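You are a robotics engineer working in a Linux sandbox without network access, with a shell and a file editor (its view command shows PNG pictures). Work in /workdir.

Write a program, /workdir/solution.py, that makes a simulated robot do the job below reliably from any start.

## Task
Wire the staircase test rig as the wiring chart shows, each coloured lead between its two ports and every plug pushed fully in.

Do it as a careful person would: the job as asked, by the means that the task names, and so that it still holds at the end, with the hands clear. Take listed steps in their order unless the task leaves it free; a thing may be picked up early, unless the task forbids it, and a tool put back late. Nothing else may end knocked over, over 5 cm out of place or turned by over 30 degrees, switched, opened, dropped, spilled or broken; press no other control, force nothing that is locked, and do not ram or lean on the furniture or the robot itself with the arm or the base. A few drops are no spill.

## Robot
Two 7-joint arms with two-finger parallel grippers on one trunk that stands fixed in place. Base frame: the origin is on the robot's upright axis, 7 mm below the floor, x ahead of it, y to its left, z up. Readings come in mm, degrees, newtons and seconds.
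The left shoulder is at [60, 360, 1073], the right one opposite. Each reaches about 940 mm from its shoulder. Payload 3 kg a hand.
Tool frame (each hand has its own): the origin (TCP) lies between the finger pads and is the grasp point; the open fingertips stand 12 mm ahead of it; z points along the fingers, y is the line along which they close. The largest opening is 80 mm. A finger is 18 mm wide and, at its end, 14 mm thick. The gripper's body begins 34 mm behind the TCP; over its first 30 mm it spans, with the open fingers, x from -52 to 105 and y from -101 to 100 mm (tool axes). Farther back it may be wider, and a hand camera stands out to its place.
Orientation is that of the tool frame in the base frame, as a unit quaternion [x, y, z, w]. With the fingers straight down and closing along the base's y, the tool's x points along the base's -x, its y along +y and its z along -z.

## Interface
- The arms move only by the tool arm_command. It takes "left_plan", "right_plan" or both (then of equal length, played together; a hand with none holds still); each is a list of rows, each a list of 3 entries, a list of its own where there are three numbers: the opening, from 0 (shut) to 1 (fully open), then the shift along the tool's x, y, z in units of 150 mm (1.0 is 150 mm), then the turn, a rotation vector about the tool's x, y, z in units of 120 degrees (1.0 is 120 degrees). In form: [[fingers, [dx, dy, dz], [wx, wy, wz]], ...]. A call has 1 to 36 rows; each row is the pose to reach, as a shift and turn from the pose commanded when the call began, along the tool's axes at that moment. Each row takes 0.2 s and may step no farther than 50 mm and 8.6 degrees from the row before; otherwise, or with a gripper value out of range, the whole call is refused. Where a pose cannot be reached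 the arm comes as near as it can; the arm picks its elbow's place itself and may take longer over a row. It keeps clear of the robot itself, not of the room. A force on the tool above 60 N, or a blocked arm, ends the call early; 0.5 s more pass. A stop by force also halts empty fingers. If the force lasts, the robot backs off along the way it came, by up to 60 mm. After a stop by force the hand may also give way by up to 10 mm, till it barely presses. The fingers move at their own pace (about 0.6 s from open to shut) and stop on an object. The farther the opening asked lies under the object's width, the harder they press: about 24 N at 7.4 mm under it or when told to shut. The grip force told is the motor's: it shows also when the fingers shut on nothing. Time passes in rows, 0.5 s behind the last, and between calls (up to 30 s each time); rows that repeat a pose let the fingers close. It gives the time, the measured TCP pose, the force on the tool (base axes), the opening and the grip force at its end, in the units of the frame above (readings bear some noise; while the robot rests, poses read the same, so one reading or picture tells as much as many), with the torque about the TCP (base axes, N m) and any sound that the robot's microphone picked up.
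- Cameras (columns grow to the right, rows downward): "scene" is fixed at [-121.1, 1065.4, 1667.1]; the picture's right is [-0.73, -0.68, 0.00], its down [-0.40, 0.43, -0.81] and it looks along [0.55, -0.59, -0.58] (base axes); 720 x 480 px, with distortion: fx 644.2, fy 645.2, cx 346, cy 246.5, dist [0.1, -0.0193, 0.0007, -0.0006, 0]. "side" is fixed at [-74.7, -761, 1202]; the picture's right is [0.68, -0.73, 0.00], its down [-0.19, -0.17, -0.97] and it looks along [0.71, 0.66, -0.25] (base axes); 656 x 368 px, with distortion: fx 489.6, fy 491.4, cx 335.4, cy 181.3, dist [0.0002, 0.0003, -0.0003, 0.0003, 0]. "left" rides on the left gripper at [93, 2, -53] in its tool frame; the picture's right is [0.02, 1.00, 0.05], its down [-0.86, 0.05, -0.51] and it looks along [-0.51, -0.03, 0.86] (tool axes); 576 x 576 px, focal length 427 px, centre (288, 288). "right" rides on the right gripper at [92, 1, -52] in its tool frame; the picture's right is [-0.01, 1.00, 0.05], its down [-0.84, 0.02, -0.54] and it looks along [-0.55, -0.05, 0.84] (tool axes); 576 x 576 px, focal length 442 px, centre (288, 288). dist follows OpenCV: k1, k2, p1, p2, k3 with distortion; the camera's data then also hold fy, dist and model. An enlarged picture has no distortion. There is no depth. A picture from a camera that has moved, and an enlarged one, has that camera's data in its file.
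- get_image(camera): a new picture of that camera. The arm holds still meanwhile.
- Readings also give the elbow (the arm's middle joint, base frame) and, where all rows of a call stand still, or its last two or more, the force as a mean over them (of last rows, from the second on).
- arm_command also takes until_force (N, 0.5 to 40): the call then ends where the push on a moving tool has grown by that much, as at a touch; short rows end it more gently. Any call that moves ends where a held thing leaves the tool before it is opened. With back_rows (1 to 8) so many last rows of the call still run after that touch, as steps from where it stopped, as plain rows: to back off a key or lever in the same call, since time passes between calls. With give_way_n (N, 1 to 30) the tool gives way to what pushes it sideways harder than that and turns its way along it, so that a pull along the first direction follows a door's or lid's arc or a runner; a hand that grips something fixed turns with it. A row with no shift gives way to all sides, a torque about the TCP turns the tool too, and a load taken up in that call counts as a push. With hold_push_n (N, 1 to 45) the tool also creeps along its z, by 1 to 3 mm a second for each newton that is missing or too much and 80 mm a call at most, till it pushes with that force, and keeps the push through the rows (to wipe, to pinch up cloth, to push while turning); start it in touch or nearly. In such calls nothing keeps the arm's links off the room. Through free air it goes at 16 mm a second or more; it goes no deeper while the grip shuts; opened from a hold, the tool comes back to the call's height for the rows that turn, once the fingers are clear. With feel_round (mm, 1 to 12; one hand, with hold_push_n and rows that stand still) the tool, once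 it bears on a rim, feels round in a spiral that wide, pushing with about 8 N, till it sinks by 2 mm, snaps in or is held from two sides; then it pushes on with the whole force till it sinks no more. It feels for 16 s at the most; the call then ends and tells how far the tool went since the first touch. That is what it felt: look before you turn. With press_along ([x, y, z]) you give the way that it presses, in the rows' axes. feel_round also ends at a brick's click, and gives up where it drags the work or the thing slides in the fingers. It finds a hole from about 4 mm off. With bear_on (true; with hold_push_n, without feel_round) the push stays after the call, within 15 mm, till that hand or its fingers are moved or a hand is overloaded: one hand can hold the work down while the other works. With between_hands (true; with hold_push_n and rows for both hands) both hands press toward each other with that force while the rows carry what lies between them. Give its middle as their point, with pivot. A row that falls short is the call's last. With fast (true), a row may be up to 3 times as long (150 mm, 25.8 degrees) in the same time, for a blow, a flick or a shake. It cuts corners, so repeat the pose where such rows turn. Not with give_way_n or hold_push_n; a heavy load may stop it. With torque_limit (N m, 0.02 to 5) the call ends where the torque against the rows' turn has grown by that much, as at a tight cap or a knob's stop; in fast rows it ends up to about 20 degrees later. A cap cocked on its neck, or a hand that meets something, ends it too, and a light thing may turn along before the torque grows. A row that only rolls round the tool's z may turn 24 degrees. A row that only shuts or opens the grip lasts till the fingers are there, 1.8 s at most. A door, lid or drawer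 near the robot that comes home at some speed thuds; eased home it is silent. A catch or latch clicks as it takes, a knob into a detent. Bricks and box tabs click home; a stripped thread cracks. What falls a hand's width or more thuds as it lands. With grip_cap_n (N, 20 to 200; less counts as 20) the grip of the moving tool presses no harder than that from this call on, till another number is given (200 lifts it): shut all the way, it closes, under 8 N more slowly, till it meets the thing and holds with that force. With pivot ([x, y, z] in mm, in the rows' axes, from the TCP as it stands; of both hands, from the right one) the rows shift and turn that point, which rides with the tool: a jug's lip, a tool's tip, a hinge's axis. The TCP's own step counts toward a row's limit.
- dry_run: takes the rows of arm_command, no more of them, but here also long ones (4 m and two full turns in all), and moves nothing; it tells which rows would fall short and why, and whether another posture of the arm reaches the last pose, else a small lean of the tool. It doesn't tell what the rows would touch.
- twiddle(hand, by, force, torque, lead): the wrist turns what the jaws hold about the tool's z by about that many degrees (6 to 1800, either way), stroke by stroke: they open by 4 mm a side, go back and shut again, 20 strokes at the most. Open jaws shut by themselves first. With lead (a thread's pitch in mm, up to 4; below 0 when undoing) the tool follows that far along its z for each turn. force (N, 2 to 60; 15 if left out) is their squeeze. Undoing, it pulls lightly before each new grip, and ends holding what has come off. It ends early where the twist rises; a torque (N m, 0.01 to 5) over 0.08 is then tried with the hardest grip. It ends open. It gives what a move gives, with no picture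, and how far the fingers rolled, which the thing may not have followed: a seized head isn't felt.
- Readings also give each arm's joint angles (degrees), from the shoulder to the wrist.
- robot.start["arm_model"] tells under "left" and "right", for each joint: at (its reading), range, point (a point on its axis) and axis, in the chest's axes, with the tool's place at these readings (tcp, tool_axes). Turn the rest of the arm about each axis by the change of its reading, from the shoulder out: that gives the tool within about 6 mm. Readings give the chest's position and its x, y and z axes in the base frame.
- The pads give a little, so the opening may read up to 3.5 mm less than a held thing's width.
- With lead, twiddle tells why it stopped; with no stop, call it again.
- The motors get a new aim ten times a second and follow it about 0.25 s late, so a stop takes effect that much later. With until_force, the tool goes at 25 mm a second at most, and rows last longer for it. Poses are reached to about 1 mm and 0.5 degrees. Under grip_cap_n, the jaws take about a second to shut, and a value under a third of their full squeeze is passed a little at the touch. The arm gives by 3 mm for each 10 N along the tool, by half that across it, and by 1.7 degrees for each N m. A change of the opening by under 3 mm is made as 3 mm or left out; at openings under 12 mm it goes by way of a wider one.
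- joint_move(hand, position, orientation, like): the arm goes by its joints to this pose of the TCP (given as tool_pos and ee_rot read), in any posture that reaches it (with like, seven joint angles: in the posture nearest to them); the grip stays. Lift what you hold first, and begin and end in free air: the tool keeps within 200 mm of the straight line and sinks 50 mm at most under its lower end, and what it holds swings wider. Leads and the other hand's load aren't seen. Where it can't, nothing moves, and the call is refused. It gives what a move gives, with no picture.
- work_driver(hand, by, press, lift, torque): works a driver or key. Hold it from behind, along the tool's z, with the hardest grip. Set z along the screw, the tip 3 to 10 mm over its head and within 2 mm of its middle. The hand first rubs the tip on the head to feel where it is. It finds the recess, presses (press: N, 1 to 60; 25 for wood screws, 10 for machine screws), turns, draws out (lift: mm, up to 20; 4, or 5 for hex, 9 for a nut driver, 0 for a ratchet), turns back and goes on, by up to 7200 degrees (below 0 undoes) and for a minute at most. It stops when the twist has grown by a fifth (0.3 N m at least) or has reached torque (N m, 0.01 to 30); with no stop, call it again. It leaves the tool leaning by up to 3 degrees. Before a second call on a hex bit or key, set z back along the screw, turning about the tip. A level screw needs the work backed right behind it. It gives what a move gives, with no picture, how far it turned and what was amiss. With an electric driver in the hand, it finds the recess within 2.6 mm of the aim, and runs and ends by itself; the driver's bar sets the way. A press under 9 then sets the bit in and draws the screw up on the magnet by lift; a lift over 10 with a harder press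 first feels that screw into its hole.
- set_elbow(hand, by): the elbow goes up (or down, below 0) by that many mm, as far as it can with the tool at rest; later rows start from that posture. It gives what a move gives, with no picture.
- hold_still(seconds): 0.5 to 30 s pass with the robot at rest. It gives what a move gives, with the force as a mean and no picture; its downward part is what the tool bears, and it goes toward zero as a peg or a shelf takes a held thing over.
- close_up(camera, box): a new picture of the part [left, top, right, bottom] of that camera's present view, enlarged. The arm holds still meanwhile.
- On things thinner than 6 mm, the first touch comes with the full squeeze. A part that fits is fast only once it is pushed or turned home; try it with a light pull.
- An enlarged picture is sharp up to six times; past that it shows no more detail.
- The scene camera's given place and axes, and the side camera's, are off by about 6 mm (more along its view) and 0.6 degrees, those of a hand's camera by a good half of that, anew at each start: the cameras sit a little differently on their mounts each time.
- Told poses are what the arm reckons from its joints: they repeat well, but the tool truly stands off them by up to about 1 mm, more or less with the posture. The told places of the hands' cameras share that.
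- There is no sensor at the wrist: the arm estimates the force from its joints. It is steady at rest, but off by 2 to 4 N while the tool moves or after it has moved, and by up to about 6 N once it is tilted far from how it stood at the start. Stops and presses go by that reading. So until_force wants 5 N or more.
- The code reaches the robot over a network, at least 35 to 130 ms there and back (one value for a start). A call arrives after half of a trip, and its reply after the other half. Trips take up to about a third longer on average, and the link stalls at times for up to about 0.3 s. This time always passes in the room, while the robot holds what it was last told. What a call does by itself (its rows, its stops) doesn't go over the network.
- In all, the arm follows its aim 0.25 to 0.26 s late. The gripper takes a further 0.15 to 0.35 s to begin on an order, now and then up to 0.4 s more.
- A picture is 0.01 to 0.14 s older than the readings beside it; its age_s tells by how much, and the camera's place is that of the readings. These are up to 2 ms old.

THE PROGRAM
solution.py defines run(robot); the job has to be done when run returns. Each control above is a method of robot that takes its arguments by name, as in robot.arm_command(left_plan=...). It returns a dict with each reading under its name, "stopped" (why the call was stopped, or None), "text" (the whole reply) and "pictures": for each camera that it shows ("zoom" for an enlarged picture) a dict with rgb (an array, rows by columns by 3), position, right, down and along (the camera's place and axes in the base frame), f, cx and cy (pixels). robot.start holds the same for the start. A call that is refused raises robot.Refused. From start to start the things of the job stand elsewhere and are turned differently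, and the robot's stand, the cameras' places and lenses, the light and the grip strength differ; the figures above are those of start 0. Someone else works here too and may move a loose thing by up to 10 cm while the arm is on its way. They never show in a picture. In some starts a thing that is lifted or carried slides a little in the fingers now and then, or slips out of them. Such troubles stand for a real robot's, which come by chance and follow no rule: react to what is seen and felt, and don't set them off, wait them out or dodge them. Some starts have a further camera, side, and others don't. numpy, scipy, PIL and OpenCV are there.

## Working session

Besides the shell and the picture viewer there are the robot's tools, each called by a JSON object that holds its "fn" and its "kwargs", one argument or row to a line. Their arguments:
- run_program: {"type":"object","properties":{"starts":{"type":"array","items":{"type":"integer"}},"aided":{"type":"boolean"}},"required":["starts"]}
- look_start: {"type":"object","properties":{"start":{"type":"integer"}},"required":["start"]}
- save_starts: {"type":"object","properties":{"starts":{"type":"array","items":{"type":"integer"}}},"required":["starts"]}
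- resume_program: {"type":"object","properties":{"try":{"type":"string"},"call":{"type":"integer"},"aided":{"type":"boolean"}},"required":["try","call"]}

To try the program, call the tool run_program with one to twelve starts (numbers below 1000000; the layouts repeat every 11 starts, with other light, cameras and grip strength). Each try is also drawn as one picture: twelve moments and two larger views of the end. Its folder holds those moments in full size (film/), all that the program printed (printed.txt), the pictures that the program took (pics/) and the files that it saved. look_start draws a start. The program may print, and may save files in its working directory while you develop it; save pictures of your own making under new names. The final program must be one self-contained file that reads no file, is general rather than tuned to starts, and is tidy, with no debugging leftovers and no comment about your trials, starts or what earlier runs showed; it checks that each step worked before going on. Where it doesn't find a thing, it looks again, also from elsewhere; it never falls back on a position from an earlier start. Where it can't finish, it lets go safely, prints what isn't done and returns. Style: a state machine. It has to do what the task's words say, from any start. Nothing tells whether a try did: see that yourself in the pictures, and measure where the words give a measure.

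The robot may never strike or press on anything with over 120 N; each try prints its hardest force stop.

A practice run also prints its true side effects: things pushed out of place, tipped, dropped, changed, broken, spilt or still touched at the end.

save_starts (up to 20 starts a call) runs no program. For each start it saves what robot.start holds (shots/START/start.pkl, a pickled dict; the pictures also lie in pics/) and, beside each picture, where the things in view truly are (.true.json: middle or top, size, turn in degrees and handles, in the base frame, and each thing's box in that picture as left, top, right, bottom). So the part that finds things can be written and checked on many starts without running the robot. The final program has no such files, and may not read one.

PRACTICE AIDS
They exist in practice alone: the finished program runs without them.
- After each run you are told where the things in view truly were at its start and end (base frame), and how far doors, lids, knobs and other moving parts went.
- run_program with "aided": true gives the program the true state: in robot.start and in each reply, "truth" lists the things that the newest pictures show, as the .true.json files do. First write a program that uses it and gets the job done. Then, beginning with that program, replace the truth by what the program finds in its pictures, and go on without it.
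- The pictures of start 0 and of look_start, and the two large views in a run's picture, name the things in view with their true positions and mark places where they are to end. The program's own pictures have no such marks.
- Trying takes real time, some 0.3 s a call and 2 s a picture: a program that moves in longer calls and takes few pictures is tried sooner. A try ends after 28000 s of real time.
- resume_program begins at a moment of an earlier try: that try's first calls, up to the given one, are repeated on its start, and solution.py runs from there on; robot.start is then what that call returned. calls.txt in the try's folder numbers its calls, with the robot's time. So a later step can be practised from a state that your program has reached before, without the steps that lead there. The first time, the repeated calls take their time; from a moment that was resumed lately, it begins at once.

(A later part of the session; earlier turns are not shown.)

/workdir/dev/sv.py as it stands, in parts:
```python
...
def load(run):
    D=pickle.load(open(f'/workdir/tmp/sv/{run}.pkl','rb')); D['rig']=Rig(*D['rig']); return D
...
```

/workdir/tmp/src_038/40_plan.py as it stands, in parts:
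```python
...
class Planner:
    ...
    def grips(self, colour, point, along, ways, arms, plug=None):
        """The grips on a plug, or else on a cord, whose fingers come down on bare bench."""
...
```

```bash
cd /workdir && cat src/10_base.py && cat src/40_plan.py
```

```text
"""Wires the staircase test rig as its chart shows.

The hand cameras find the rig, read the chart and map the leads on the bench. Each plug is then taken,
sighted by the other hand, felt into its port and pushed home; a lead that lies badly is first drawn
into the open. The states are the methods of WiringMachine.
"""

import contextlib
import itertools

import cv2
import numpy as np
from scipy import ndimage, optimize
from scipy.spatial.transform import Rotation

SIDE = {"left": 1, "right": -1}
OTHER = {"left": "right", "right": "left"}
UP = np.array([0.0, 0.0, 1.0])

# The robot (mm, degrees).
SHOULDER, PARKED = np.array([60.0, 360.0, 1073.0]), np.array([450.0, 470.0, 1050.0])
FULL_OPENING, EMPTY_GRIP = 80.0, 0.35
FINGER_TIP, FINGER_HALF_WIDTH, FINGER_THICKNESS = 12.0, 9.0, 14.0
WRIST_BACK, WRIST_ASIDE, WRIST_REACH = 207.0, 88.0, 695.0
TWIST_MIDDLE, TWIST_REACH = -45.0, 150.0
ELBOW_UP = (-20.0, 0.0, 140.0, 0.0, 60.0)

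# The rig at scale 1. Its frame: origin amid the ports, x into the face, y to the left, z up.
PORT_Y = np.array([191.0, 153.0, 115.0, 63.7, 25.7, -25.7, -63.7, -101.7, -153.0, -191.0])
PORT_HEIGHT = 29.0
DISC_RADIUS = 7.3
RING_RADII = (2.3, 2.9)
RIG_DEPTH, RIG_HALF_LENGTH = 88.0, 223.0
RIG_HEIGHT, ROCKER_HEIGHT, BRACKET_HEIGHT = 70.0, 88.0, 8.0
BENCH_GUESS = 740.0

# How far the chart's stand reaches in front of its row of dots, and beyond the row's ends.
CHART_FRONT, CHART_SIDE = 115.0, 55.0

# A lead at scale 1. A plug's frame: origin where the pin leaves the body, x along the pin.
PIN, BODY, BOOT = 15.0, 29.4, 10.5
HALF_BODY, BODY_ROUNDING, BOOT_RADII, CORD_RADIUS = 6.0, 2.4, (4.2, 2.6), 1.8
CORD_LENGTH = 330.0

# What a pixel or a cell of the bench map shows: a lead's colour (its index) or one of the rest.
COLOURS = ("brown", "black", "yellow", "red", "blue")
BROWN, BLACK, YELLOW, RED, BLUE, FREE, BLOCKED, UNSEEN = range(8)


class Trouble(Exception):
    """A step did not work out."""


def heading(yaw, pitch=0.0):
    yaw, pitch = np.radians([yaw, pitch])
    return np.array([np.cos(yaw) * np.cos(pitch), np.sin(yaw) * np.cos(pitch), np.sin(pitch)])


def yaw_of(vector):
    return float(np.degrees(np.arctan2(vector[1], vector[0])))


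def wrap(angle):
    return (angle + 180.0) % 360.0 - 180.0


def apart(a, b):
    """The distance seen from above."""
    return float(np.hypot(a[0] - b[0], a[1] - b[1]))


def box(*ranges):
    """The corners of a box, or the points of a grid."""
    return np.array(list(itertools.product(*ranges)), float)


def disc_kernel(radius):
    size = 2 * int(round(radius)) + 1
    return cv2.getStructuringElement(cv2.MORPH_ELLIPSE, (size, size))


def grown(mask, radius):
    return cv2.dilate(mask.astype(np.uint8), disc_kernel(radius)) > 0


def distance_to(mask):
    return cv2.distanceTransform((~mask).astype(np.uint8), cv2.DIST_L2, 5)


class Frame:
    """A place and three axes (the columns of a matrix) in the base frame."""

    def __init__(self, origin, axes):
        self.origin = np.array(origin, float)
        self.axes = np.array(axes, float)

    @staticmethod
    def pointing(origin, yaw, pitch=0.0):
        return Frame(origin, Rotation.from_euler("ZY", [yaw, -pitch], degrees=True).as_matrix())

    @property
    def bearing(self):
        return yaw_of(self.axes[:, 0])

    def to_base(self, local):
        return self.origin + np.asarray(local, float) @ self.axes.T

    def to_local(self, points):
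        return (np.asarray(points, float) - self.origin) @ self.axes


class Pose(Frame):
    """A tool pose: fingers down, camera behind, facing `yaw`, the fingertips swung ahead by `tilt`."""

    def __init__(self, origin, yaw, tilt=0.0, roll=0.0):
        turn = Rotation.from_euler("ZXY", [yaw, roll, 180.0 - tilt], degrees=True)
        super().__init__(origin, turn.as_matrix())
        self.yaw, self.tilt, self.roll = yaw, tilt, roll

    @property
    def angles(self):
        return np.array([self.yaw, self.tilt, self.roll])

    def shifted(self, by):
        return Pose(self.origin + by, *self.angles)

    def at_height(self, z):
        return self.shifted((z - self.origin[2]) * UP)

    def towards(self, goal, step, turn=8.0):
        """Evenly spaced poses up to the goal."""
        shift, swing = goal.origin - self.origin, goal.angles - self.angles
        count = int(np.ceil(max(np.linalg.norm(shift) / step, np.linalg.norm(swing) / turn)))
        return [Pose(self.origin + shift * k / count, *(self.angles + swing * k / count))
                for k in range(1, count + 1)]


class Picture(Frame):
    """A hand camera's picture; `mount` corrects the told place (mm) and axes (degrees)."""

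    def __init__(self, data, mount):
        told = np.column_stack([data["right"], data["down"], data["along"]])
        super().__init__(data["position"] + told @ mount[:3],
                         told @ Rotation.from_rotvec(mount[3:], degrees=True).as_matrix())
        self.data, self.rgb, self.f = data, data["rgb"], data["f"]
        self.centre = np.array([data["cx"], data["cy"]]) - 0.5

    def project(self, points):
        local = self.to_local(points)
        return self.centre + self.f * local[..., :2] / np.maximum(local[..., 2:], 1.0)

    def rays(self, pixels):
        return (np.asarray(pixels, float) - self.centre) / self.f @ self.axes[:, :2].T + self.axes[:, 2]

    def on_plane(self, pixels, point, normal=UP):
        rays = self.rays(pixels)
        return self.origin + rays * ((point - self.origin) @ normal / (rays @ normal))[..., None]

    def resample(self, image, points, outside=0):
        """The image's values at a grid of points in space."""
        pixels = np.clip(self.project(points), -1e4, 1e4).astype(np.float32)
        return cv2.remap(image, pixels, None, cv2.INTER_LINEAR, borderValue=outside)

    def covering(self, *solids):
        """A mask of the pixels that convex solids, given by their corners, cover."""
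        mask = np.zeros(self.rgb.shape[:2], np.uint8)
        for corners in solids:
            ahead = self.to_local(corners)[:, 2] > 10
            if not ahead.all():
                corners = np.concatenate([np.linspace(a, b, 30) for a, b in itertools.combinations(corners, 2)])
                corners = corners[self.to_local(corners)[:, 2] > 10]
            if len(corners):
                cv2.fillConvexPoly(mask, cv2.convexHull(self.project(corners).round().astype(np.int32)), 1)
        return mask > 0

    def grey(self):
        return self.rgb.astype(np.float32).mean(axis=2)


class Arm:
    """One arm with its gripper and camera, and the rig's place as this arm finds it."""

    def __init__(self, robot, name, readings):
        self.robot, self.name, self.readings = robot, name, readings
        self.side = SIDE[name]
        self.shoulder = SHOULDER * [1, self.side, 1]
        self.parked = Pose(PARKED * [1, self.side, 1], 0.0)
        self.rig, self.mount = None, np.zeros(6)
        self.asked_opening = FULL_OPENING
        self.last_yaw = 0.0
        self.port_offset = 0.0
        self.heard_snap = False
        self.first_picture, self.first_pose = robot.start["pictures"][name], self.pose

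    def call(self, control, **arguments):
        reply = getattr(self.robot, control)(**arguments)
        self.readings.update(reply)
        self.heard_snap |= "snap" in str(reply.get("heard"))
        return reply

    @property
    def opening(self):
        return self.readings[self.name + "_opening"]

    @property
    def holds_plug(self):
        return self.asked_opening == 0 and self.opening > 1.5 * HALF_BODY

    @property
    def force(self):
        return np.array(self.readings[self.name + "_wrist_force"])

    @property
    def is_twisted(self):
        """Straight moves can roll the upper arm and the forearm round, towards the ends of their ranges."""
        _, _, upper_arm, _, forearm, _, _ = self.readings[self.name + "_joint angles"]
        return abs(upper_arm) > 70 or abs(forearm) > 100

    @property
    def pose(self):
        yaw, roll, pitch = Rotation.from_quat(self.readings[self.name + "_ee_rot"]).as_euler("ZXY", degrees=True)
        yaw = self.last_yaw + wrap(yaw - self.last_yaw)
        return Pose(self.readings[self.name + "_tool_pos"], yaw, wrap(180.0 - pitch), roll)

    def unwound(self, origin, yaw):
        """The same yaw, counted from the middle of the last joint's range."""
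        middle = yaw_of(origin - self.shoulder) + self.side * TWIST_MIDDLE
        return middle + wrap(yaw - middle)

    def reaches(self, pose):
        x, y, z = pose.to_local(self.shoulder)
        twist = self.side * (pose.yaw - yaw_of(pose.origin - self.shoulder))
        return (np.hypot(np.hypot(x, y) - WRIST_ASIDE, z + WRIST_BACK) < WRIST_REACH
                and abs(twist - TWIST_MIDDLE) < TWIST_REACH)

    def is_at(self, pose):
        turn = Rotation.from_matrix(self.pose.axes.T @ pose.axes).magnitude()
        return np.linalg.norm(self.pose.origin - pose.origin) < 5 and np.degrees(turn) < 3

    def rows(self, poses):
        here = self.pose
        return [[self.asked_opening / FULL_OPENING, (here.to_local(pose.origin) / 150.0).tolist(),
                 (Rotation.from_matrix(here.axes.T @ pose.axes).as_rotvec(degrees=True) / 120.0).tolist()]
                for pose in poses]

    def path(self, goals, step, turn):
        poses = [self.pose]
        for goal in goals:
            poses += poses[-1].towards(goal, step, turn)
        return poses[1:] or poses

    def move(self, *goals, step=40.0, turn=7.0, **options):
        """Goes through the poses in straight lines. Gives why it was stopped, or None."""
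        poses = self.path(goals, step, turn)
        for first in range(0, len(poses), 36):
            part = poses[first:first + 36]
            reply = self.call("arm_command", **{self.name + "_plan": self.rows(part)}, **options)
            here = self.pose
            self.last_yaw = min(part, key=lambda pose: abs(wrap(pose.yaw - here.yaw))).yaw
            if reply["stopped"]:
                return reply["stopped"]
        return None

    def untwist(self):
        """Goes by the joints to the parking place, with the elbow up."""
        swing = yaw_of(self.parked.origin - self.shoulder)
        orientation = Rotation.from_matrix(self.parked.axes).as_quat()
        self.last_yaw = self.parked.yaw
        with contextlib.suppress(self.robot.Refused):
            self.call("joint_move", hand=self.name, position=self.parked.origin.tolist(),
                      orientation=orientation.tolist(), like=[swing, *ELBOW_UP, swing])

    def can_follow(self, *goals):
        reply = self.robot.dry_run(**{self.name + "_plan": self.rows(self.path(goals, 150.0, 30.0)[:36])})
        return "fall short" not in reply["text"]

    def set_fingers(self, opening):
        self.asked_opening = opening
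        self.move(self.pose)
        return self.opening

    def view_from(self, pose):
        """The camera's geometry with the tool at that pose."""
        data = dict(self.first_picture)
        data["position"] = pose.to_base(self.first_pose.to_local(data["position"]))
        for axis in ("right", "down", "along"):
            data[axis] = pose.axes @ self.first_pose.axes.T @ data[axis]
        return Picture(data, self.mount)

    def viewpoint(self, eye, target, below=0.0):
        """The pose whose camera, at `eye`, has the target `below` degrees under the picture's middle."""
        upright = self.view_from(Pose(np.zeros(3), 0.0))
        lean = np.degrees(np.arctan2(upright.axes[0, 2], -upright.axes[2, 2]))
        sight = np.asarray(target, float) - eye
        pose = Pose(eye, yaw_of(sight), np.degrees(np.arctan2(np.hypot(*sight[:2]), -sight[2])) - lean - below)
        return pose.shifted(eye - self.view_from(pose).origin)

    def look(self):
        return Picture(self.call("get_image", camera=self.name)["pictures"][self.name], self.mount)

    def look_closer(self, point, radius):
        """An enlarged picture of what lies within `radius` of a point."""
        view = self.view_from(self.pose)
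        size = view.rgb.shape[0]
        half = int(np.clip(view.f * radius / view.to_local(point)[2], size / 12, size / 2))
        col, row = np.clip(view.project(point), half, size - half).astype(int).tolist()
        reply = self.call("close_up", camera=self.name, box=[col - half, row - half, col + half, row + half])
        return Picture(reply["pictures"]["zoom"], self.mount)

    def fingers(self, margin):
        """Convex solids round the fingers as they stand."""
        inner, wide = self.opening / 2 - margin, FINGER_HALF_WIDTH + margin
        outer = self.opening / 2 + FINGER_THICKNESS + margin
        tip = box((-wide, wide), (inner, outer), (-10, FINGER_TIP + margin))
        root = np.vstack([box((-wide, wide), (inner, outer), [-5]),
                          box((-wide - 2, wide + 2), (inner, outer + 13), (-20, -45))])
        return [self.pose.to_base(solid * [1, side, 1]) for solid in (tip, root) for side in (1, -1)]


# Points on the hand's underside, front and back, on its camera and on its fingers (tool frame).
HAND = np.vstack([
    box(np.linspace(-22, 22, 6), np.linspace(-102, 102, 26), [-34]),
    box((-42, -32, 32, 42), np.linspace(-102, 102, 26), [-37]),
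    box((-52, 52), np.linspace(-102, 102, 26), (-42, -60, -80, -110)),
    box((65, 80, 100), (-22, 0, 22), [-42]),
    box([118], (-22, 0, 22), (-66, -100)),
    box((-11, 11), (-39, 39), [-20]),
    box((-9, 9), (-26, -12, 12, 26), [FINGER_TIP])])

# Ways to grip, the best first: the hand's turn against the plug or the cord, and its tilt.
WAYS_TO_PLUG_IN = list(itertools.product((0, 15, -15, 30, -30), (18, 13)))
WAYS_TO_MOVE = [(skew + turn, tilt) for skew in (0, 25, -25) for tilt in (0, 25, -25, -40) for turn in (0, 180)]
GRIP_BACK = 17.0
NUDGE = 36.0
CARRY_HEIGHTS = (90.0, 130.0)

# A cord keeps a bend in its middle; this is how far each boot lies from that bend.
LEG = 150.0


def touch_height(tilt):
    """The TCP's height when the fingertips touch the bench."""
    return FINGER_TIP * np.cos(np.radians(tilt)) + FINGER_HALF_WIDTH * abs(np.sin(np.radians(tilt))) + 0.5


def plug_with_boot_at(place, yaw):
    return Frame.pointing(place + (BODY + BOOT) * heading(yaw), yaw)


def towed(plug, point, target):
    """Where a plug comes to lie when its cord is drawn from that point to the target."""
    boot = boot_of(plug)
    pull, line = max(apart(boot, target) - apart(boot, point), 0.0), yaw_of(boot - target)
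    return plug_with_boot_at(boot - pull * heading(line), line + wrap(plug.bearing - line) * np.exp(-pull / 40))


class Job:
    """A grip on a lead that lies on the bench, or with no width a touch from above.

    With a route, it only serves to move the lead along that.
    """

    def __init__(self, colour, arm, pose, width, plug):
        self.colour, self.arm, self.pose, self.width, self.plug = colour, arm, pose, width, plug
        self.opening = self.route = None


class Hold:
    """How a plug sits in the fingers: its place in the tool frame, and the tilt that makes it level."""
< truncated lines 370-372 >
...ocal(plug.origin) * [1, 0, 1]
        x, _, z = plug.axes[:, 0] @ pose.axes
        self.tilt = float(np.degrees(np.arctan2(z, -x)))

    @staticmethod
    def after_grip(pose, plug):
        """The closing fingers turn a lying plug into line with them."""
        return Hold(pose, Frame.pointing(plug.to_base([-GRIP_BACK, 0, 0]) + GRIP_BACK * heading(pose.yaw), pose.yaw))

    def pose_for(self, origin, yaw):
        """The tool pose that has the plug level at that place."""
        pose = Pose(origin, yaw, self.tilt)
        return pose.shifted(-pose.axes @ self.place)

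    def plug_at(self, pose):
        return Frame.pointing(pose.to_base(self.place), pose.yaw, pose.tilt - self.tilt)


class Planner:
    """Finds grips and ways that are clear on the bench map."""

    def __init__(self, bench_map, arms):
        self.map, self.rig, self.arms = bench_map, bench_map.rig, arms
        self.failed_grips = []

    def nearest_first(self, point):
        return sorted(self.arms, key=lambda arm: np.linalg.norm(arm.shoulder - point))

    def arms_for(self, port):
        """The arms that reach a port with a plug, the nearer one first."""
        pose = Pose(self.rig.seat(port).to_base([-GRIP_BACK, 0, 8]), self.rig.yaw, WAYS_TO_PLUG_IN[0][1])
        near, far = self.nearest_first(pose.origin)
        return [near, far] if far.reaches(pose) else [near]

    # Grips.

    def fits(self, arm, pose):
        return arm.reaches(pose) and self.map.clears(pose.to_base(HAND))

    def hand_poses(self, point, along, ways, arms):
        """The poses with the fingertips on the bench at a point, in which a hand has room."""
        for (turn, tilt), arm in itertools.product(ways, arms):
            place = point - heading(along + turn) * FINGER_TIP * np.sin(np.radians(tilt))
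            place[2] = arm.rig.bench + touch_height(tilt)
            pose = Pose(place, arm.unwound(place, along + turn), tilt)
            if self.fits(arm, pose):
                yield arm, pose

    def has_room(self, plug, arms):
        """Whether one of the hands has room to take a plug squarely, whatever lies beside it on the bench."""
        return any(self.hand_poses(plug.to_base([-GRIP_BACK, 0, 0]), plug.bearing, WAYS_TO_PLUG_IN[:1], arms))

    def finger_room(self, pose, opening):
        across = opening / 2 + np.linspace(0, FINGER_THICKNESS, 8)
        tips = box(np.linspace(-FINGER_HALF_WIDTH, FINGER_HALF_WIDTH, 10), np.r_[across, -across], (FINGER_TIP, 2))
        return self.map.room[self.map.index(pose.to_base(tips))].min()

    def has_failed(self, pose):
        return any(apart(failed.origin, pose.origin) < 6 and np.abs(failed.angles - pose.angles).max() < 4.5
                   for failed in self.failed_grips)

    def grips(self, colour, point, along, ways, arms, plug=None):
        """The grips on a plug, or else on a cord, whose fingers come down on bare bench."""
        for arm, pose in self.hand_poses(point, along, ways, arms):
            job = Job(colour, arm, pose, 2 * (HALF_BODY if plug else CORD_RADIUS), plug)
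            skew = np.radians(pose.yaw - along)
            span = (job.width + 2 * FINGER_HALF_WIDTH * abs(np.sin(skew))) / abs(np.cos(skew))
            room, job.opening = max((self.finger_room(pose, span + play), span + play) for play in (5, 7, 9, 11, 14))
            if room >= 2.0 and not self.has_failed(pose):
                yield job

    def plug_grips(self, colour, plug, ways, arms):
        return self.grips(colour, plug.to_base([-GRIP_BACK, 0, 0]), plug.bearing, ways, arms, plug)

    def cord_grips(self, colour, cord, k):
        return self.grips(colour, cord[k], yaw_of(cord[k - 2] - cord[k + 2]), WAYS_TO_MOVE, self.nearest_first(cord[k]))

    def take(self, colour, plug, port):
        """A grip with which the plug can be put into the port, or None."""
        arms = self.arms_for(port)
        for job in self.plug_grips(colour, plug, WAYS_TO_PLUG_IN, arms):
            seated = Hold.after_grip(job.pose, plug).pose_for(self.rig.ports[port], self.rig.yaw)
            if job.arm is arms[0] or job.arm.reaches(seated):
                return job
        return None

    # Ways.

    def route(self, arm, poses, heights, load=np.zeros((0, 3))):
        """The poses at the first of the heights at which the way through them is clear, or None."""
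        points = np.vstack([HAND, load])
        for height in heights:
            lifted = [pose.at_height(arm.rig.bench + height) for pose in poses]
            way = (pose for here, there in zip(lifted, lifted[1:]) for pose in here.towards(there, 8.0, 5.0))
            if all(arm.reaches(pose) and self.map.clears(pose.to_base(points)) for pose in way):
                return lifted
        return None

    def carry_route(self, arm, hold, goal, extra_high):
        """The way of a held plug round the rig's front corner, and over the cords there, to above the goal; or None."""
        start = arm.pose
        _, y, _ = self.rig.to_local(start.origin)
        end = self.rig.half_length + 45
        corner = [Pose(self.rig.spot(-85, np.sign(y) * end), *goal.angles)] if abs(y) > end else []
        plug = hold.plug_at(start).to_base(box(np.linspace(-BODY, PIN, 7), (-7, 7), [-HALF_BODY]))
        routes = (self.route(arm, [start, *between, goal], CARRY_HEIGHTS[extra_high:], start.to_local(plug))
                  for between in (corner, []))
        return next(filter(None, routes), None)

    def best_move(self, colour, options):
        """Of (worth, grip, the pose in which to let go), the best one that has a clear way; or None."""
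        between_leads = self.map.room_for(colour, leads_only=True)
        for _, job, goal in sorted(options, key=lambda option: -option[0])[:400]:
            line = np.linspace(job.pose.origin, goal.origin, 40)
            over_hanging_cords = np.any(self.rig.faces(line) & (between_leads[self.map.index(line)] < 20))
            heights = touch_height(goal.tilt) + np.array([55] if over_hanging_cords else [15, 35])
            job.route = self.fits(job.arm, goal) and self.route(job.arm, [job.pose, goal], heights)
            if job.route:
                return job
        return None

    # Moving a lead to where it can be taken.

    def ease(self, plug, arms, room):
        """From 0 to 1: how surely one of the hands could take a plug that came to lie about there."""
        free = np.clip((room[self.map.index(middle_of(plug))] - 18) / 30, 0, 1)
        if not (free and self.has_room(plug, arms)):
            return 0.0
        variants = [Frame.pointing(plug.to_base([ahead, aside, 0]), plug.bearing + turn)
                    for ahead, aside, turn in ((25, 0, 0), (5, 20, 20), (5, -20, -20))]
        return free * (1 + sum(self.has_room(variant, arms) for variant in variants)) / 4

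    def places_for(self, colour, plug, port, anchor):
        """Where a plug could be laid so as to be taken for its port, as (worth, the plug there).

        A plug that is let go swings into line with its cord, so each place comes with the turn that the cord favours.
        """
        mate = anchor or next((other for other in self.map.plugs[colour] if other is not plug), plug)
        bend = (boot_of(plug) + boot_of(mate) - LEG * (plug.axes[:, 0] + mate.axes[:, 0])) / 2
        bend_side = anchor.to_base([-BODY - BOOT - LEG, 0, 0]) if anchor else bend
        mate_line = mate.to_base(box(range(-100, 16, 10), [0], [0]))
        room, arms, places = self.map.room_for(colour), self.arms_for(port), []
        for x, y in box(range(-160, 101, 20), range(-560, 561, 20)):
            boot = self.rig.spot(x, y, HALF_BODY)
            span = apart(boot, boot_of(mate))
            if span < 55 or apart(boot, plug.origin) > 480 or anchor and span > 1.75 * LEG:
                continue
            splay = np.degrees(np.arccos(min(span / LEG / 2, 1)))
            yaw = min(yaw_of(boot - boot_of(mate)) + np.array([splay, -splay]),
                      key=lambda yaw: apart(boot - LEG * heading(yaw), bend_side))
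            laid, new_bend = plug_with_boot_at(boot, yaw), boot - LEG * heading(yaw)
            if self.rig.distance(new_bend) < 20 or np.linalg.norm(mate_line - middle_of(laid), axis=1).min() < 50:
                continue
            ease = self.ease(laid, arms, room)
            if ease:
                effort = (apart(boot, boot_of(plug)) + apart(new_bend, bend)) / CORD_LENGTH
                places.append((3 * ease - 2 * self.rig.faces(boot) - effort, laid))
        return sorted(places, key=lambda place: -place[0])[:60]

    def shift(self, colour, plug, port, anchor):
        """A job that lays one plug elsewhere, holding it or the stiff piece of cord behind it; or None."""
        cord = self.map.trace(colour, plug, 80.0)
        holds = [(0, self.plug_grips(colour, plug, WAYS_TO_MOVE, self.nearest_first(plug.origin)))]
        holds += [(k, self.cord_grips(colour, cord, k)) for k in range(3, len(cord) - 2, 2)]
        jobs = [(k, job) for k, grips in holds for job in itertools.islice(grips, 4)][:16]
        places, options = self.places_for(colour, plug, port, anchor) if jobs else [], []
        for (k, job), (worth, laid) in itertools.product(jobs, places):
            turn = wrap(laid.bearing - plug.bearing)
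            goal = Pose(laid.to_base(plug.to_local(job.pose.origin)), job.pose.yaw + turn, job.pose.tilt)
            if apart(laid.origin, plug.origin) > 25 + 2 * k:
                options.append((worth - 0.05 * k - 0.003 * abs(turn) - 0.005 * abs(job.pose.tilt), job, goal))
        return self.best_move(colour, options)

    def nudge(self, colour, plug, ways):
        """A job that slides a plug aside under the shut fingers, away from what lies against it; or None."""
        for side in (1, -1):
            away = side * plug.axes[:, 1]
            lane = middle_of(plug) + np.outer([-NUDGE / 2, 20, NUDGE, NUDGE + 15], away)
            crowded, *ahead = self.map.room[self.map.index(lane)]
            leaves_rig = self.rig.distance(lane[-1]) > self.rig.distance(lane[0]) + NUDGE
            nudged = Frame(plug.origin + NUDGE * away, plug.axes)
            if crowded > 9 or min(ahead) < 9 or not (leaves_rig or self.has_room(nudged, self.arms)):
                continue
            point = middle_of(plug) + (FINGER_THICKNESS - 4.5) * away
            for arm, pose in self.hand_poses(point, plug.bearing, ways, self.nearest_first(point)):
                job = Job(colour, arm, pose.shifted(2 * HALF_BODY * UP), 0.0, plug)
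                job.opening, job.route = 0.0, [job.pose.shifted(NUDGE * away)]
                if self.fits(arm, job.route[0]) and not self.has_failed(job.pose):
                    return job
        return None

    def haul(self, colour, plug, anchor):
        """A job that draws the loose end of a plugged-in lead out into the open, as far as its cord allows; or None."""
        length, room, options = CORD_LENGTH * self.rig.scale, self.map.room_for(colour), []
        cord = self.map.trace(colour, plug, length - 90)
        for k in range(4, len(cord) - 2, 2):
            grips = itertools.islice(self.cord_grips(colour, cord, k), 1)
            for job, way in itertools.product(grips, range(100, 261, 16)):
                target = boot_of(anchor) + 0.88 * (length - 4 * k) * heading(self.rig.yaw + way)
                goal = job.pose.shifted((target - job.pose.origin) * [1, 1, 0])
                gain = self.rig.distance(middle_of(towed(plug, cord[k], target))) - self.rig.distance(middle_of(plug))
                clear = min(room[self.map.index(target)], 60)
                if gain > 10 and clear > 15:
                    uncrowded = min(self.finger_room(job.pose, 20.0), 7.0) / 3
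                    options.append((min(gain, 75) / 25 + clear / 30 + uncrowded - self.rig.faces(target), job, goal))
        return self.best_move(colour, options)

    def tow_grips(self, colour):
        """The best few grips to tow a loose lead by, as (flaw, grip). It is best held squarely in its bend."""
        middle, grips = CORD_LENGTH * self.rig.scale / 2, []
        ends = np.mean([boot_of(plug) for plug in self.map.plugs[colour]], axis=0)
        for plug in self.map.plugs[colour]:
            cord = self.map.trace(colour, plug, middle + 24)
            for k in range(4, len(cord) - 2):
                for job in itertools.islice(self.cord_grips(colour, cord, k), 1):
                    slant = abs(heading(job.pose.yaw) @ heading(yaw_of(ends - cord[k])))
                    flaw = abs(4 * k - middle) / 60 + 1.5 * slant
                    grips.append((flaw + abs(job.opening - 17.6) / 30 + abs(job.pose.tilt) / 200, job))
        return sorted(grips, key=lambda grip: grip[0])[:9:3]

    def tow(self, colour, port):
        """A job that draws a loose lead by its cord till its plugs are easy to take, or None."""
        plugs, rig = self.map.plugs[colour], self.rig
        ends = np.mean([boot_of(plug) for plug in plugs], axis=0)
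        room, between_leads = self.map.room_for(colour), self.map.room_for(colour, leads_only=True)
        spots, options = box(range(-225, 50, 30), range(-630, 631, 30)), []
        for (flaw, job), (x, y) in itertools.product(self.tow_grips(colour), spots):
            point = job.pose.origin
            target = rig.spot(x, y, point[2] - rig.bench)
            pull = apart(ends, target) - apart(ends, point)
            swing = wrap(yaw_of(ends - target) - yaw_of(ends - point))
            bend = target - (LEG - apart(ends, point)) * heading(yaw_of(ends - target))
            if pull < 30 or abs(swing) > 80 or apart(point, target) > 340 or rig.to_local(bend)[0] < -240:
                continue
            moved = [towed(plug, point, target) for plug in plugs]
            trails = np.array([np.linspace(boot_of(plug), target, 40) for plug in plugs])
            if np.any(rig.distance(trails) < np.minimum(rig.distance(trails[:, :1]), 30) - 5):
                continue
            first = max(self.ease(plug, self.arms_for(port), room) for plug in moved)
            if not first:
                continue
            lie = np.linspace(target, np.mean([plug.origin for plug in moved], axis=0), 20)
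            spacing = abs((boot_of(plugs[0]) - boot_of(plugs[-1])) @ heading(yaw_of(ends - target) + 90))
            worth = (2 * first + min(self.ease(plug, self.arms, room) for plug in moved)
                     + min(between_leads[self.map.index(lie)].min(), 45) / 30
                     + min(abs(rig.to_local(lie)[:, 1]).min(), 400) / 150
                     - max(36 - spacing, 0) * np.exp(-pull / 120) / 12 * (len(plugs) - 1))
            effort = (flaw + apart(point, target) / 400 + abs(swing) / 100
                      + 2 * np.mean(between_leads[self.map.index(trails)] < 8))
            options.append((worth - effort, job, Pose(target, job.pose.yaw + swing, job.pose.tilt)))
        return self.best_move(colour, options)
```

```bash
cd /workdir && ls dev tmp | head -100; cat dev/build.sh; cat tmp/t9.py; cat tmp/e2.py; ls runs/037_start101 runs/039_start14302 2>/dev/null | head -30; ls runs | grep -E "^03[0-9]" | tr '\n' ' '
```

```text
dev:
base.py
build.sh
data.py
ed.py
exp.py
lint.py
log.py
log.sh
maps.py
mont.py
pics.py
ports0.py
replay.py
resume.py
survey.py
sv.py
tail.py
tr.sh

tmp:
a1.py
cling.py
col.pkl
col.py
col2.py
det_new.pkl
det_old.pkl
diffs.pkl
e0.py
e1.py
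e2.py
first.py
grips.pkl
m.png
m1.png
p30.py
p31.py
p32.py
peek.py
probe.py
push.pkl
rb.npy
rb.pkl
scenes0.png
scenes1.png
scenes2.png
src_010
src_012
src_024
src_029
src_036
src_037
src_038
sv
t1.py
t10.py
t11.py
t12.py
t13.py
t14.py
t15.py
t16.py
t17.py
t18.py
t19.py
t2.py
t20.py
t21.py
t22.py
t23.py
t24.py
t25.py
t26.py
t27.py
t28.log
t28.py
t29.py
t3.py
t30.py
t31.py
t32.py
t33.py
t4.py
t5.py
t6.py
t7.py
t8.py
t9.py
t9r.py
tr.py
#!/bin/bash
# usage: build.sh [final] | build.sh "python options"
cd /workdir
if [ "$1" = final ]; then cat src/*.py > solution.py; else (cat src/*.py; sed "s/^#OPTIONS/$1/" dev/tail.py) > solution.py; fi
python3 -m pyflakes solution.py 2>/dev/null; python3 -c "import ast;ast.parse(open('solution.py').read())"; wc -l solution.py
exec(open('/workdir/dev/replay.py').read())
for a in sys.argv[1:]:
    run,lo,hi=a.split(':'); R=Rec(run); M=R.machine(max(k for k,s in enumerate(R.states) if s[1]<=max(int(lo),35)))
    for i in range(int(lo),min(int(hi),len(R.calls))):
        n,kw,r=R.calls[i]
        if n not in('arm_command','joint_move','set_elbow'): continue
        h='left' if 'left_plan' in kw or kw.get('hand')=='left' else 'right'
        if isinstance(r,str): print(i,r[:200]); continue
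        A=M.arms[h]; A.readings.update(r); extra=r['text'].split('chest axes')[-1].split('\n',1)[-1][:160] if not r['stopped'] else r['stopped'][8:70]
        print(i,h[0],(M.rig.to_local(A.pose.origin)+[0,0,29]).round().astype(int).tolist(),A.pose.angles.round().astype(int).tolist(),'F',A.force.round().astype(int).tolist(),A.opening,np.round(r[h+'_joint angles']).astype(int).tolist(),extra if not extra.startswith(': [[') else '')
DEV_CLOCK=2600
def experiment(M):
    M.seated={0,1,2,3,5,6,8,9}; M.arm=M.arms['right']; M.arm.asked_opening=0.0; M.arm.last_yaw=-100.0; M.arms['left'].last_yaw=0.0; M.arms['left'].asked_opening=80.0
    M.tries=[0]*5; M.pushes=[0]*10; print('opening',M.arm.opening,M.arm.pose.angles)
    return M.recover
runs/039_start14302:
calls.txt
film
film.png
pics
printed.txt
record.pkl
solution.py
030_start79 031_start79 032_start79 033_start79 034_start79 035_start79 036_start101 036_start84 036_start85 036_start86 036_start87 036_start88 036_start89 036_start90 036_start91 036_start92 036_start93 036_start94 037_start102 037_start103 037_start104 037_start105 037_start106 037_start107 037_start108 037_start109 037_start110 037_start111 037_start112 037_start113 038_start11008 038_start12109 038_start13210 038_start14302 038_start2200 038_start3301 038_start4402 038_start5503 038_start6604 038_start7705 038_start8806 038_start9907 039_start11008 039_start14302 
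```

```bash
cd /workdir && cat dev/replay.py; cat dev/tail.py; cat tmp/t33.py; cat tmp/t32.py; diff -r tmp/src_038 src
```

```text
exec(open('/workdir/dev/data.py').read())
exec(open('/workdir/dev/tail.py').read())
np.set_printoptions(precision=2,suppress=True,linewidth=200)
class Done(Exception): pass
class Rec:
    def __init__(s,run):
        s.run=run; s.calls=[]; s.states=[]
        with open(f'/workdir/runs/{run}/record.pkl','rb') as f:
            while True:
                try: it=pickle.load(f)
                except Exception: break
                (s.calls if it[0]=='call' else s.states).append(it[1:])
    def reply(s,i):
        r=s.calls[i][2]
        if isinstance(r,str): return r
        r=dict(r); r['pictures']={k:dict(v,rgb=cv2.imdecode(v['rgb'],1)) for k,v in r['pictures'].items()}; return r
    def at(s,name=None,n=None):
        return [k for k,(a,b,_) in enumerate(s.states) if (name is None or a==name) and (n is None or b==n)]
    def machine(s,k):
        name,n,blob=s.states[k]; M=snap_load(blob,Fake(s,n)); M.__dict__.setdefault('tries',[0]*5); return M
    def pics(s,lo=0,hi=10**9):
        return [i for i,c in enumerate(s.calls) if lo<=i<hi and c[0] in('get_image','close_up') and not isinstance(c[2],str)]
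    def img(s,i):
        c=s.calls[i]; return s.reply(i)['pictures']['zoom' if c[0]=='close_up' else c[1]['camera']]['rgb'][...,::-1].copy()
class Fake:
    class Refused(Exception): pass
    def __init__(s,rec,n): s.rec,s.n=rec,n
    def __getattr__(s,name):
        if name.startswith('__') or name=='put': raise AttributeError
        def call(**kw):
            k=s.n
            if name in('get_image','close_up'):
                while k<len(s.rec.calls) and s.rec.calls[k][0] not in('get_image','close_up'): k+=1
            elif k<len(s.rec.calls) and s.rec.calls[k][0]!=name and name=='arm_command': return s.rec.reply(k-1)
            if k>=len(s.rec.calls) or s.rec.calls[k][0]!=name: raise Done(name)
            s.n=k+1; r=s.rec.reply(k)
            if isinstance(r,str): raise s.Refused(r)
            return r
        return call
def tile(ims,cols,w=None,out='/workdir/tmp/m.png',labels=None):
    L=[]
    for k,im in enumerate(ims):
        if w: im=cv2.resize(im,(w,int(w*im.shape[0]/im.shape[1])),interpolation=cv2.INTER_AREA)
        im=np.ascontiguousarray(im)
        if labels: cv2.putText(im,str(labels[k]),(3,12),0,0.42,(0,255,255),1)
        L.append(im)
    h=max(i.shape[0] for i in L); W=max(i.shape[1] for i in L)
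    L=[np.pad(i,((0,h-i.shape[0]),(0,W-i.shape[1]),(0,0))) for i in L]
    while len(L)%cols: L.append(L[0]*0)
    cv2.imwrite(out,np.vstack([np.hstack(L[i:i+cols]) for i in range(0,len(L),cols)]))
def draw_fit(pic,plug,solids,hidden=None,im=None,col=(0,255,0)):
    im=pic.rgb[...,::-1].copy() if im is None else im
    if hidden is not None: cv2.drawContours(im,cv2.findContours(hidden.astype(np.uint8),1,2)[0],-1,(255,0,255),1)
    for p in plug_outline(pic,plug,solids)[0]: cv2.circle(im,tuple(p.round().astype(int).tolist()),1,col,-1)
    return im
FITS=[]; _fit=fit_plug
def fit_plug(picture,likeness,hidden,plug,scale,*a,**k):
    r=_fit(picture,likeness,hidden,plug,scale,*a,**k); FITS.append((picture,likeness,hidden,plug,plug_solids(scale,0),r)); del FITS[:-12]; return r


import pickle, io, zlib, time, traceback, base64

def snap_dump(M):
    class P(pickle.Pickler):
        def persistent_id(s, o):
            if isinstance(o, type) and globals().get(o.__name__) is o and o.__module__ == Frame.__module__: return ('cls', o.__name__)
            if o is M.robot: return ('robot',)
            if isinstance(o, np.ndarray) and o.size > 200000 and not (M.map is not None and o is M.map.cells): return ('big', o.shape)
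    f = io.BytesIO(); P(f).dump(M.__dict__); return zlib.compress(f.getvalue())

def snap_load(blob, robot):
    class U(pickle.Unpickler):
        def persistent_load(s, p):
            return globals()[p[1]] if p[0] == 'cls' else robot if p[0] == 'robot' else np.zeros(p[1], np.uint8)
    M = Traced.__new__(Traced); M.__dict__.update(U(io.BytesIO(zlib.decompress(blob))).load())
    if M.map is not None:
        old = dict(M.map.__dict__); M.map.__init__(old['rig'], old.get('chart_row') or [M.rig.spot(330, 170), M.rig.spot(300, -130)]); M.map.cells, M.map.plugs = old['cells'], old['plugs']; M.map.tops = M.map.heights(M.seated); M.map.room = M.map.room_for(None)
    for a in M.arms.values(): a.port_offset = float(np.ravel(a.__dict__.get('port_offset', 0))[0]); a.__dict__.setdefault('heard_snap', False); a.parked = Pose(PARKED * [1, a.side, 1], 0.0); a.__dict__.setdefault('first_joints', [0, -22, 0, 141, 0, 61, 0])
    M.__dict__.setdefault('was_sent_on', False); M.__dict__.setdefault('snags', 0); M.__dict__.setdefault('pushes', [0] * 10); M.__dict__.setdefault('gaps', np.zeros(10))
    return M

class Recorder:
    def __init__(s, robot):
        s.robot, s.start, s.Refused, s.n = robot, robot.start, robot.Refused, 0
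        s.f = open('record.pkl', 'wb')
    def put(s, *item):
        pickle.dump(item, s.f); s.f.flush()
    def __getattr__(s, name):
        def call(**kw):
            s.n += 1
            try: rep = getattr(s.robot, name)(**kw)
            except s.Refused as e:
                s.put('call', name, kw, str(e)); raise
            r = dict(rep); r['pictures'] = {k: dict(v, rgb=cv2.imencode('.png', v['rgb'])[1]) for k, v in (rep.get('pictures') or {}).items()}
            s.put('call', name, kw, r)
            return rep
        return call

class Traced(WiringMachine):
    def go(M, state):
        while state:
            name = state.__name__; R = M.arm.readings
            if hasattr(M.robot, 'put'): M.robot.put('state', name, M.robot.n, snap_dump(M))
            info = ''
            if name in ('approach', 'touch_down'): info = f"{COLOURS[M.job.colour]} {'cord' if not M.job.plug else 'plug' if M.job.width else 'NUDGE'} {M.job.arm.name} {M.rig.to_local(M.job.pose.origin)[:2].round()} {M.job.pose.angles[:2].round()} op {M.job.opening:.0f}" + (f" -> {M.rig.to_local(M.job.route[-1].origin)[:2].round()} {M.job.route[-1].yaw:.0f}" if M.job.route else '')
            if name in ('insert',): info = f"port {M.port} tilt {M.hold.tilt:.1f} place {M.hold.place.round(1)}"
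            if name == 'check_seat' and not M.arm.heard_snap: print('NO SNAP')
            if name in ('push',): info = f"depth {M.depth():.1f} off {(M.rig.axes.T @ (M.arm.pose.origin - M.at_port(0).origin))[1:].round(1)}"
            print(f"[{M.robot.n} {R['clock']:.0f}s] {name} {info}")
            try: state = state()
            except (Trouble, M.robot.Refused) as trouble:
                print(f"  TROUBLE {name}: {trouble} | {R.get('stopped')}")
                state = M.after_trouble(state)
            if M.troubles > DEV_TROUBLES or R['clock'] > DEV_CLOCK: print('DEV STOP'); break
    def carry_to(M, goal):
        M.carries = getattr(M, 'carries', 0) + 1
        rng = np.random.default_rng(int(M.rig.origin.sum() * 1000)); when = rng.choice(np.arange(1, 12), 3, replace=False)[:DEV_DROPS]; frac = rng.uniform(0.1, 1.2, 20)[M.carries % 20]
        if M.carries in when:
            route = M.planner.carry_route(M.arm, M.hold, goal, False); way = M.arm.path(route, 10.0, 7.0)
            M.creep(*way[:int(len(way) * frac) + 1], force=10.0); M.arm.set_fingers(30.0); M.arm.set_fingers(0.0)
            print('DEVDROP', M.rig.to_local(M.arm.pose.origin).round(), M.arm.opening); raise Trouble('dropped')
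        WiringMachine.carry_to(M, goal)
    def park(M, arm):
        j = arm.readings[arm.name + '_joint angles']; WiringMachine.park(M, arm)
        if abs(j[2]) > 70 or abs(j[4]) > 100: print('   untwist', arm.name[0], round(j[2]), round(arm.readings[arm.name + '_joint angles'][2]))
    def gap_at(M, *a):
        gap = WiringMachine.gap_at(M, *a); print('   gap', a[1], gap if gap is None else round(gap, 2)); return gap

DEV_TROUBLES, DEV_CLOCK, RESUME, DEV_DROPS = 8, 2500, None, 0
#OPTIONS

def run(robot):
    robot = Recorder(robot); t = time.time()
    try:
        if RESUME:
            M = snap_load(base64.b64decode(RESUME[2]), robot); robot.n = RESUME[1]; M.arm.readings.update({k: v for k, v in robot.start.items() if k != 'pictures'}); M.troubles = 0; M.go(getattr(M, RESUME[0]))
        else:
            M = Traced(robot); M.go(M.locate_rig)
    except Exception:
        traceback.print_exc(file=__import__('sys').stdout)
    print('real', round(time.time() - t)); print(' ' * 3000)
exec(open('/workdir/dev/replay.py').read())
import multiprocessing as mp
def one(run):
    R=Rec(run); out=[]
    for k in R.at('grip'):
        M=R.machine(k)
        if not M.job.plug: continue
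        h=M.arm.name; seq=[]
        for j in range(k,min(k+12,len(R.states)-1)):
            if R.states[j][0] in('survey','release','check_seat','recover'): break
            ops=[c[2][h+'_opening'] for c in R.calls[R.states[j][1]:R.states[j+1][1]] if isinstance(c[2],dict) and h+'_opening' in c[2]]
            seq.append((R.states[j][0],ops))
        out.append((run,R.states[k][1],COLOURS[M.job.colour],bool(M.anchor(M.job.colour)),bool(M.job.route),M.job.pose.tilt,round(wrap(M.job.pose.yaw-M.job.plug.bearing)),round(M.rig.scale,3),seq))
    return out
runs=sorted(r for r in os.listdir('/workdir/runs') if r[:3] in('012','013','024','029','036','037','039'))
with mp.Pool(2) as P: O=sum(P.map(one,runs,1),[])
pickle.dump(O,open('/workdir/tmp/grips.pkl','wb')); print(len(O))
w=np.array([o[-1][0][1][-1]/o[-2] for o in O]); print(np.histogram(w,np.arange(10,16,0.25)))
for o in O:
    if o[-1][0][1][-1]/o[-2]>12.5: print(*o[:-1],' '.join(f"{s}{sorted(set(v),key=v.index)[:4]}" for s,v in o[-1]))
exec(open('/workdir/dev/replay.py').read())
import multiprocessing as mp
def one(run):
    R=Rec(run); out=[]
    for k in R.at('push')+R.at('pull_out'):
        M=R.machine(k); a=M.arm; seq=[(M.depth(),-a.force@a.rig.inward,False,None)]
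        for i in range(R.states[k][1],R.states[k+1][1]):
            r=R.calls[i][2]; a.readings.update(r); seq.append((M.depth(),-a.force@a.rig.inward,'snap' in str(r.get('heard')),r['stopped']))
        out.append((run,R.states[k][0],R.states[k][1],M.port,a.name,a.opening,seq))
    return out
runs=sorted(r for r in os.listdir('/workdir/runs') if r[:3] in('024','029','036','037','039'))
with mp.Pool(2) as P: O=sum(P.map(one,runs,1),[])
pickle.dump(O,open('/workdir/tmp/push.pkl','wb')); print(len(O))
for run,st,n,port,h,op,seq in O:
    if st=='pull_out' or any(s[3] for s in seq) or not any(s[2] for s in seq) or max(s[1] for s in seq)>47:
        print(run,st,n,port,h[0],op,' '.join(f"{d:.1f}/{f:.0f}{'*' if s else ''}{'!'+x[:90] if x else ''}" for d,f,s,x in seq))
diff -r tmp/src_038/50_machine.py src/50_machine.py
4c4
< FIRM_PUSH, HARDEST_PUSH, HARDEST_PULL = 38.0, 53.0, 50.0
---
> HARDEST_PUSH, PUSH_AFTER_SNAP, HARDEST_PULL = 53.0, 14.0, 50.0
367c367,370
<         """A plug that is to be laid down again stands out below the fingertips, so that it can be set on the bench."""
---
>         """Shuts the fingers. A plug has to be held by its flats: held by its edges, it may roll over with a jerk.
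> 
>         A plug that is to be laid down again stands out below the fingertips, so that it can be set on the bench.
>         """
371c374,375
<         if not least < arm.set_fingers(0.0) / self.rig.scale < job.width + 4.5:
---
>         most = job.width + (4.5 if job.route else 0.8)
>         if not least < arm.set_fingers(0.0) / self.rig.scale < most:
433d436
<         roll = 45 * (arm.opening > 2.2 * HALF_BODY * rig.scale)
437c440
<                                   [(15, 9, 1.0, 45, 3, [roll]), (1.5, 1.5, 0.25, 4, 1, [roll])], trust=0.002)
---
>                                   [(15, 9, 1.0, 45, 3, [0]), (1.5, 1.5, 0.25, 4, 1, [0])], trust=0.002)
462c465
<         """Pushes firmly, and harder while no snap is heard. Each step is what the arm gives under the missing force."""
---
>         """Pushes till the plug snaps home, and once more. Each step is what the arm gives under the missing force."""
467c470
<             missing = (FIRM_PUSH if arm.heard_snap else HARDEST_PUSH) + arm.force @ inward
---
>             missing = HARDEST_PUSH + arm.force @ inward
470c473,475
<             if arm.move(arm.pose.shifted(missing / ARM_STIFFNESS * inward), step=1.5):
---
>             is_last = arm.heard_snap
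>             extra = min(missing, PUSH_AFTER_SNAP) if is_last else missing
>             if arm.move(arm.pose.shifted(extra / ARM_STIFFNESS * inward), step=1.5) or is_last:
```

```bash
cd /workdir && python3 - <<'E'
import pickle, numpy as np
O=pickle.load(open('tmp/grips.pkl','rb')); print(len(O))
for route in (False,True):
    w=np.array([o[-1][0][1][-1]/o[-2] for o in O if o[4]==route]); print(route,len(w)); h,b=np.histogram(w,np.arange(10,16.5,0.25)); print(' '.join(f"{x:.2f}:{n}" for x,n in zip(b,h) if n))
for o in O:
    if o[-1][0][1][-1]/o[-2]>12.4: print(*o[:-1],' '.join(f"{s}{sorted(set(v),key=v.index)[:4]}" for s,v in o[-1]))
E
python3 dev/pics.py 4 400 049_start14302:536:600; cat dev/pics.py
```

```text
778
False 697
11.00:32 11.25:218 11.50:233 11.75:212 12.00:2
True 81
11.00:9 11.25:25 11.50:27 11.75:17 12.25:1 16.00:1
024_start56 274 black True True 0 25 1.003 grip[35.5, 12.5] drag[12.5, 32.6, 3.2, 23.0]
029_start78 188 yellow True True 0 0 1.006 grip[26.2, 16.1] drag[16.1, 15.7, 36.0, 0.0]
exec(open('/workdir/dev/replay.py').read())
# usage: pics.py cols width run:lo:hi ...
ims=[];lab=[]
for a in sys.argv[3:]:
    run,lo,hi=a.split(':'); R=Rec(run)
    for i in R.pics(int(lo),int(hi)): ims.append(R.img(i)); lab.append(f'{run} {i}')
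tile(ims,int(sys.argv[1]),int(sys.argv[2]),labels=lab)Traceback (most recent call last):
  File "/workdir/dev/pics.py", line 7, in <module>
    tile(ims,int(sys.argv[1]),int(sys.argv[2]),labels=lab)
    ~~~~^^^^^^^^^^^^^^^^^^^^^^^^^^^^^^^^^^^^^^^^^^^^^^^^^^
  File "<string>", line 47, in tile
ValueError: max() iterable argument is empty
```

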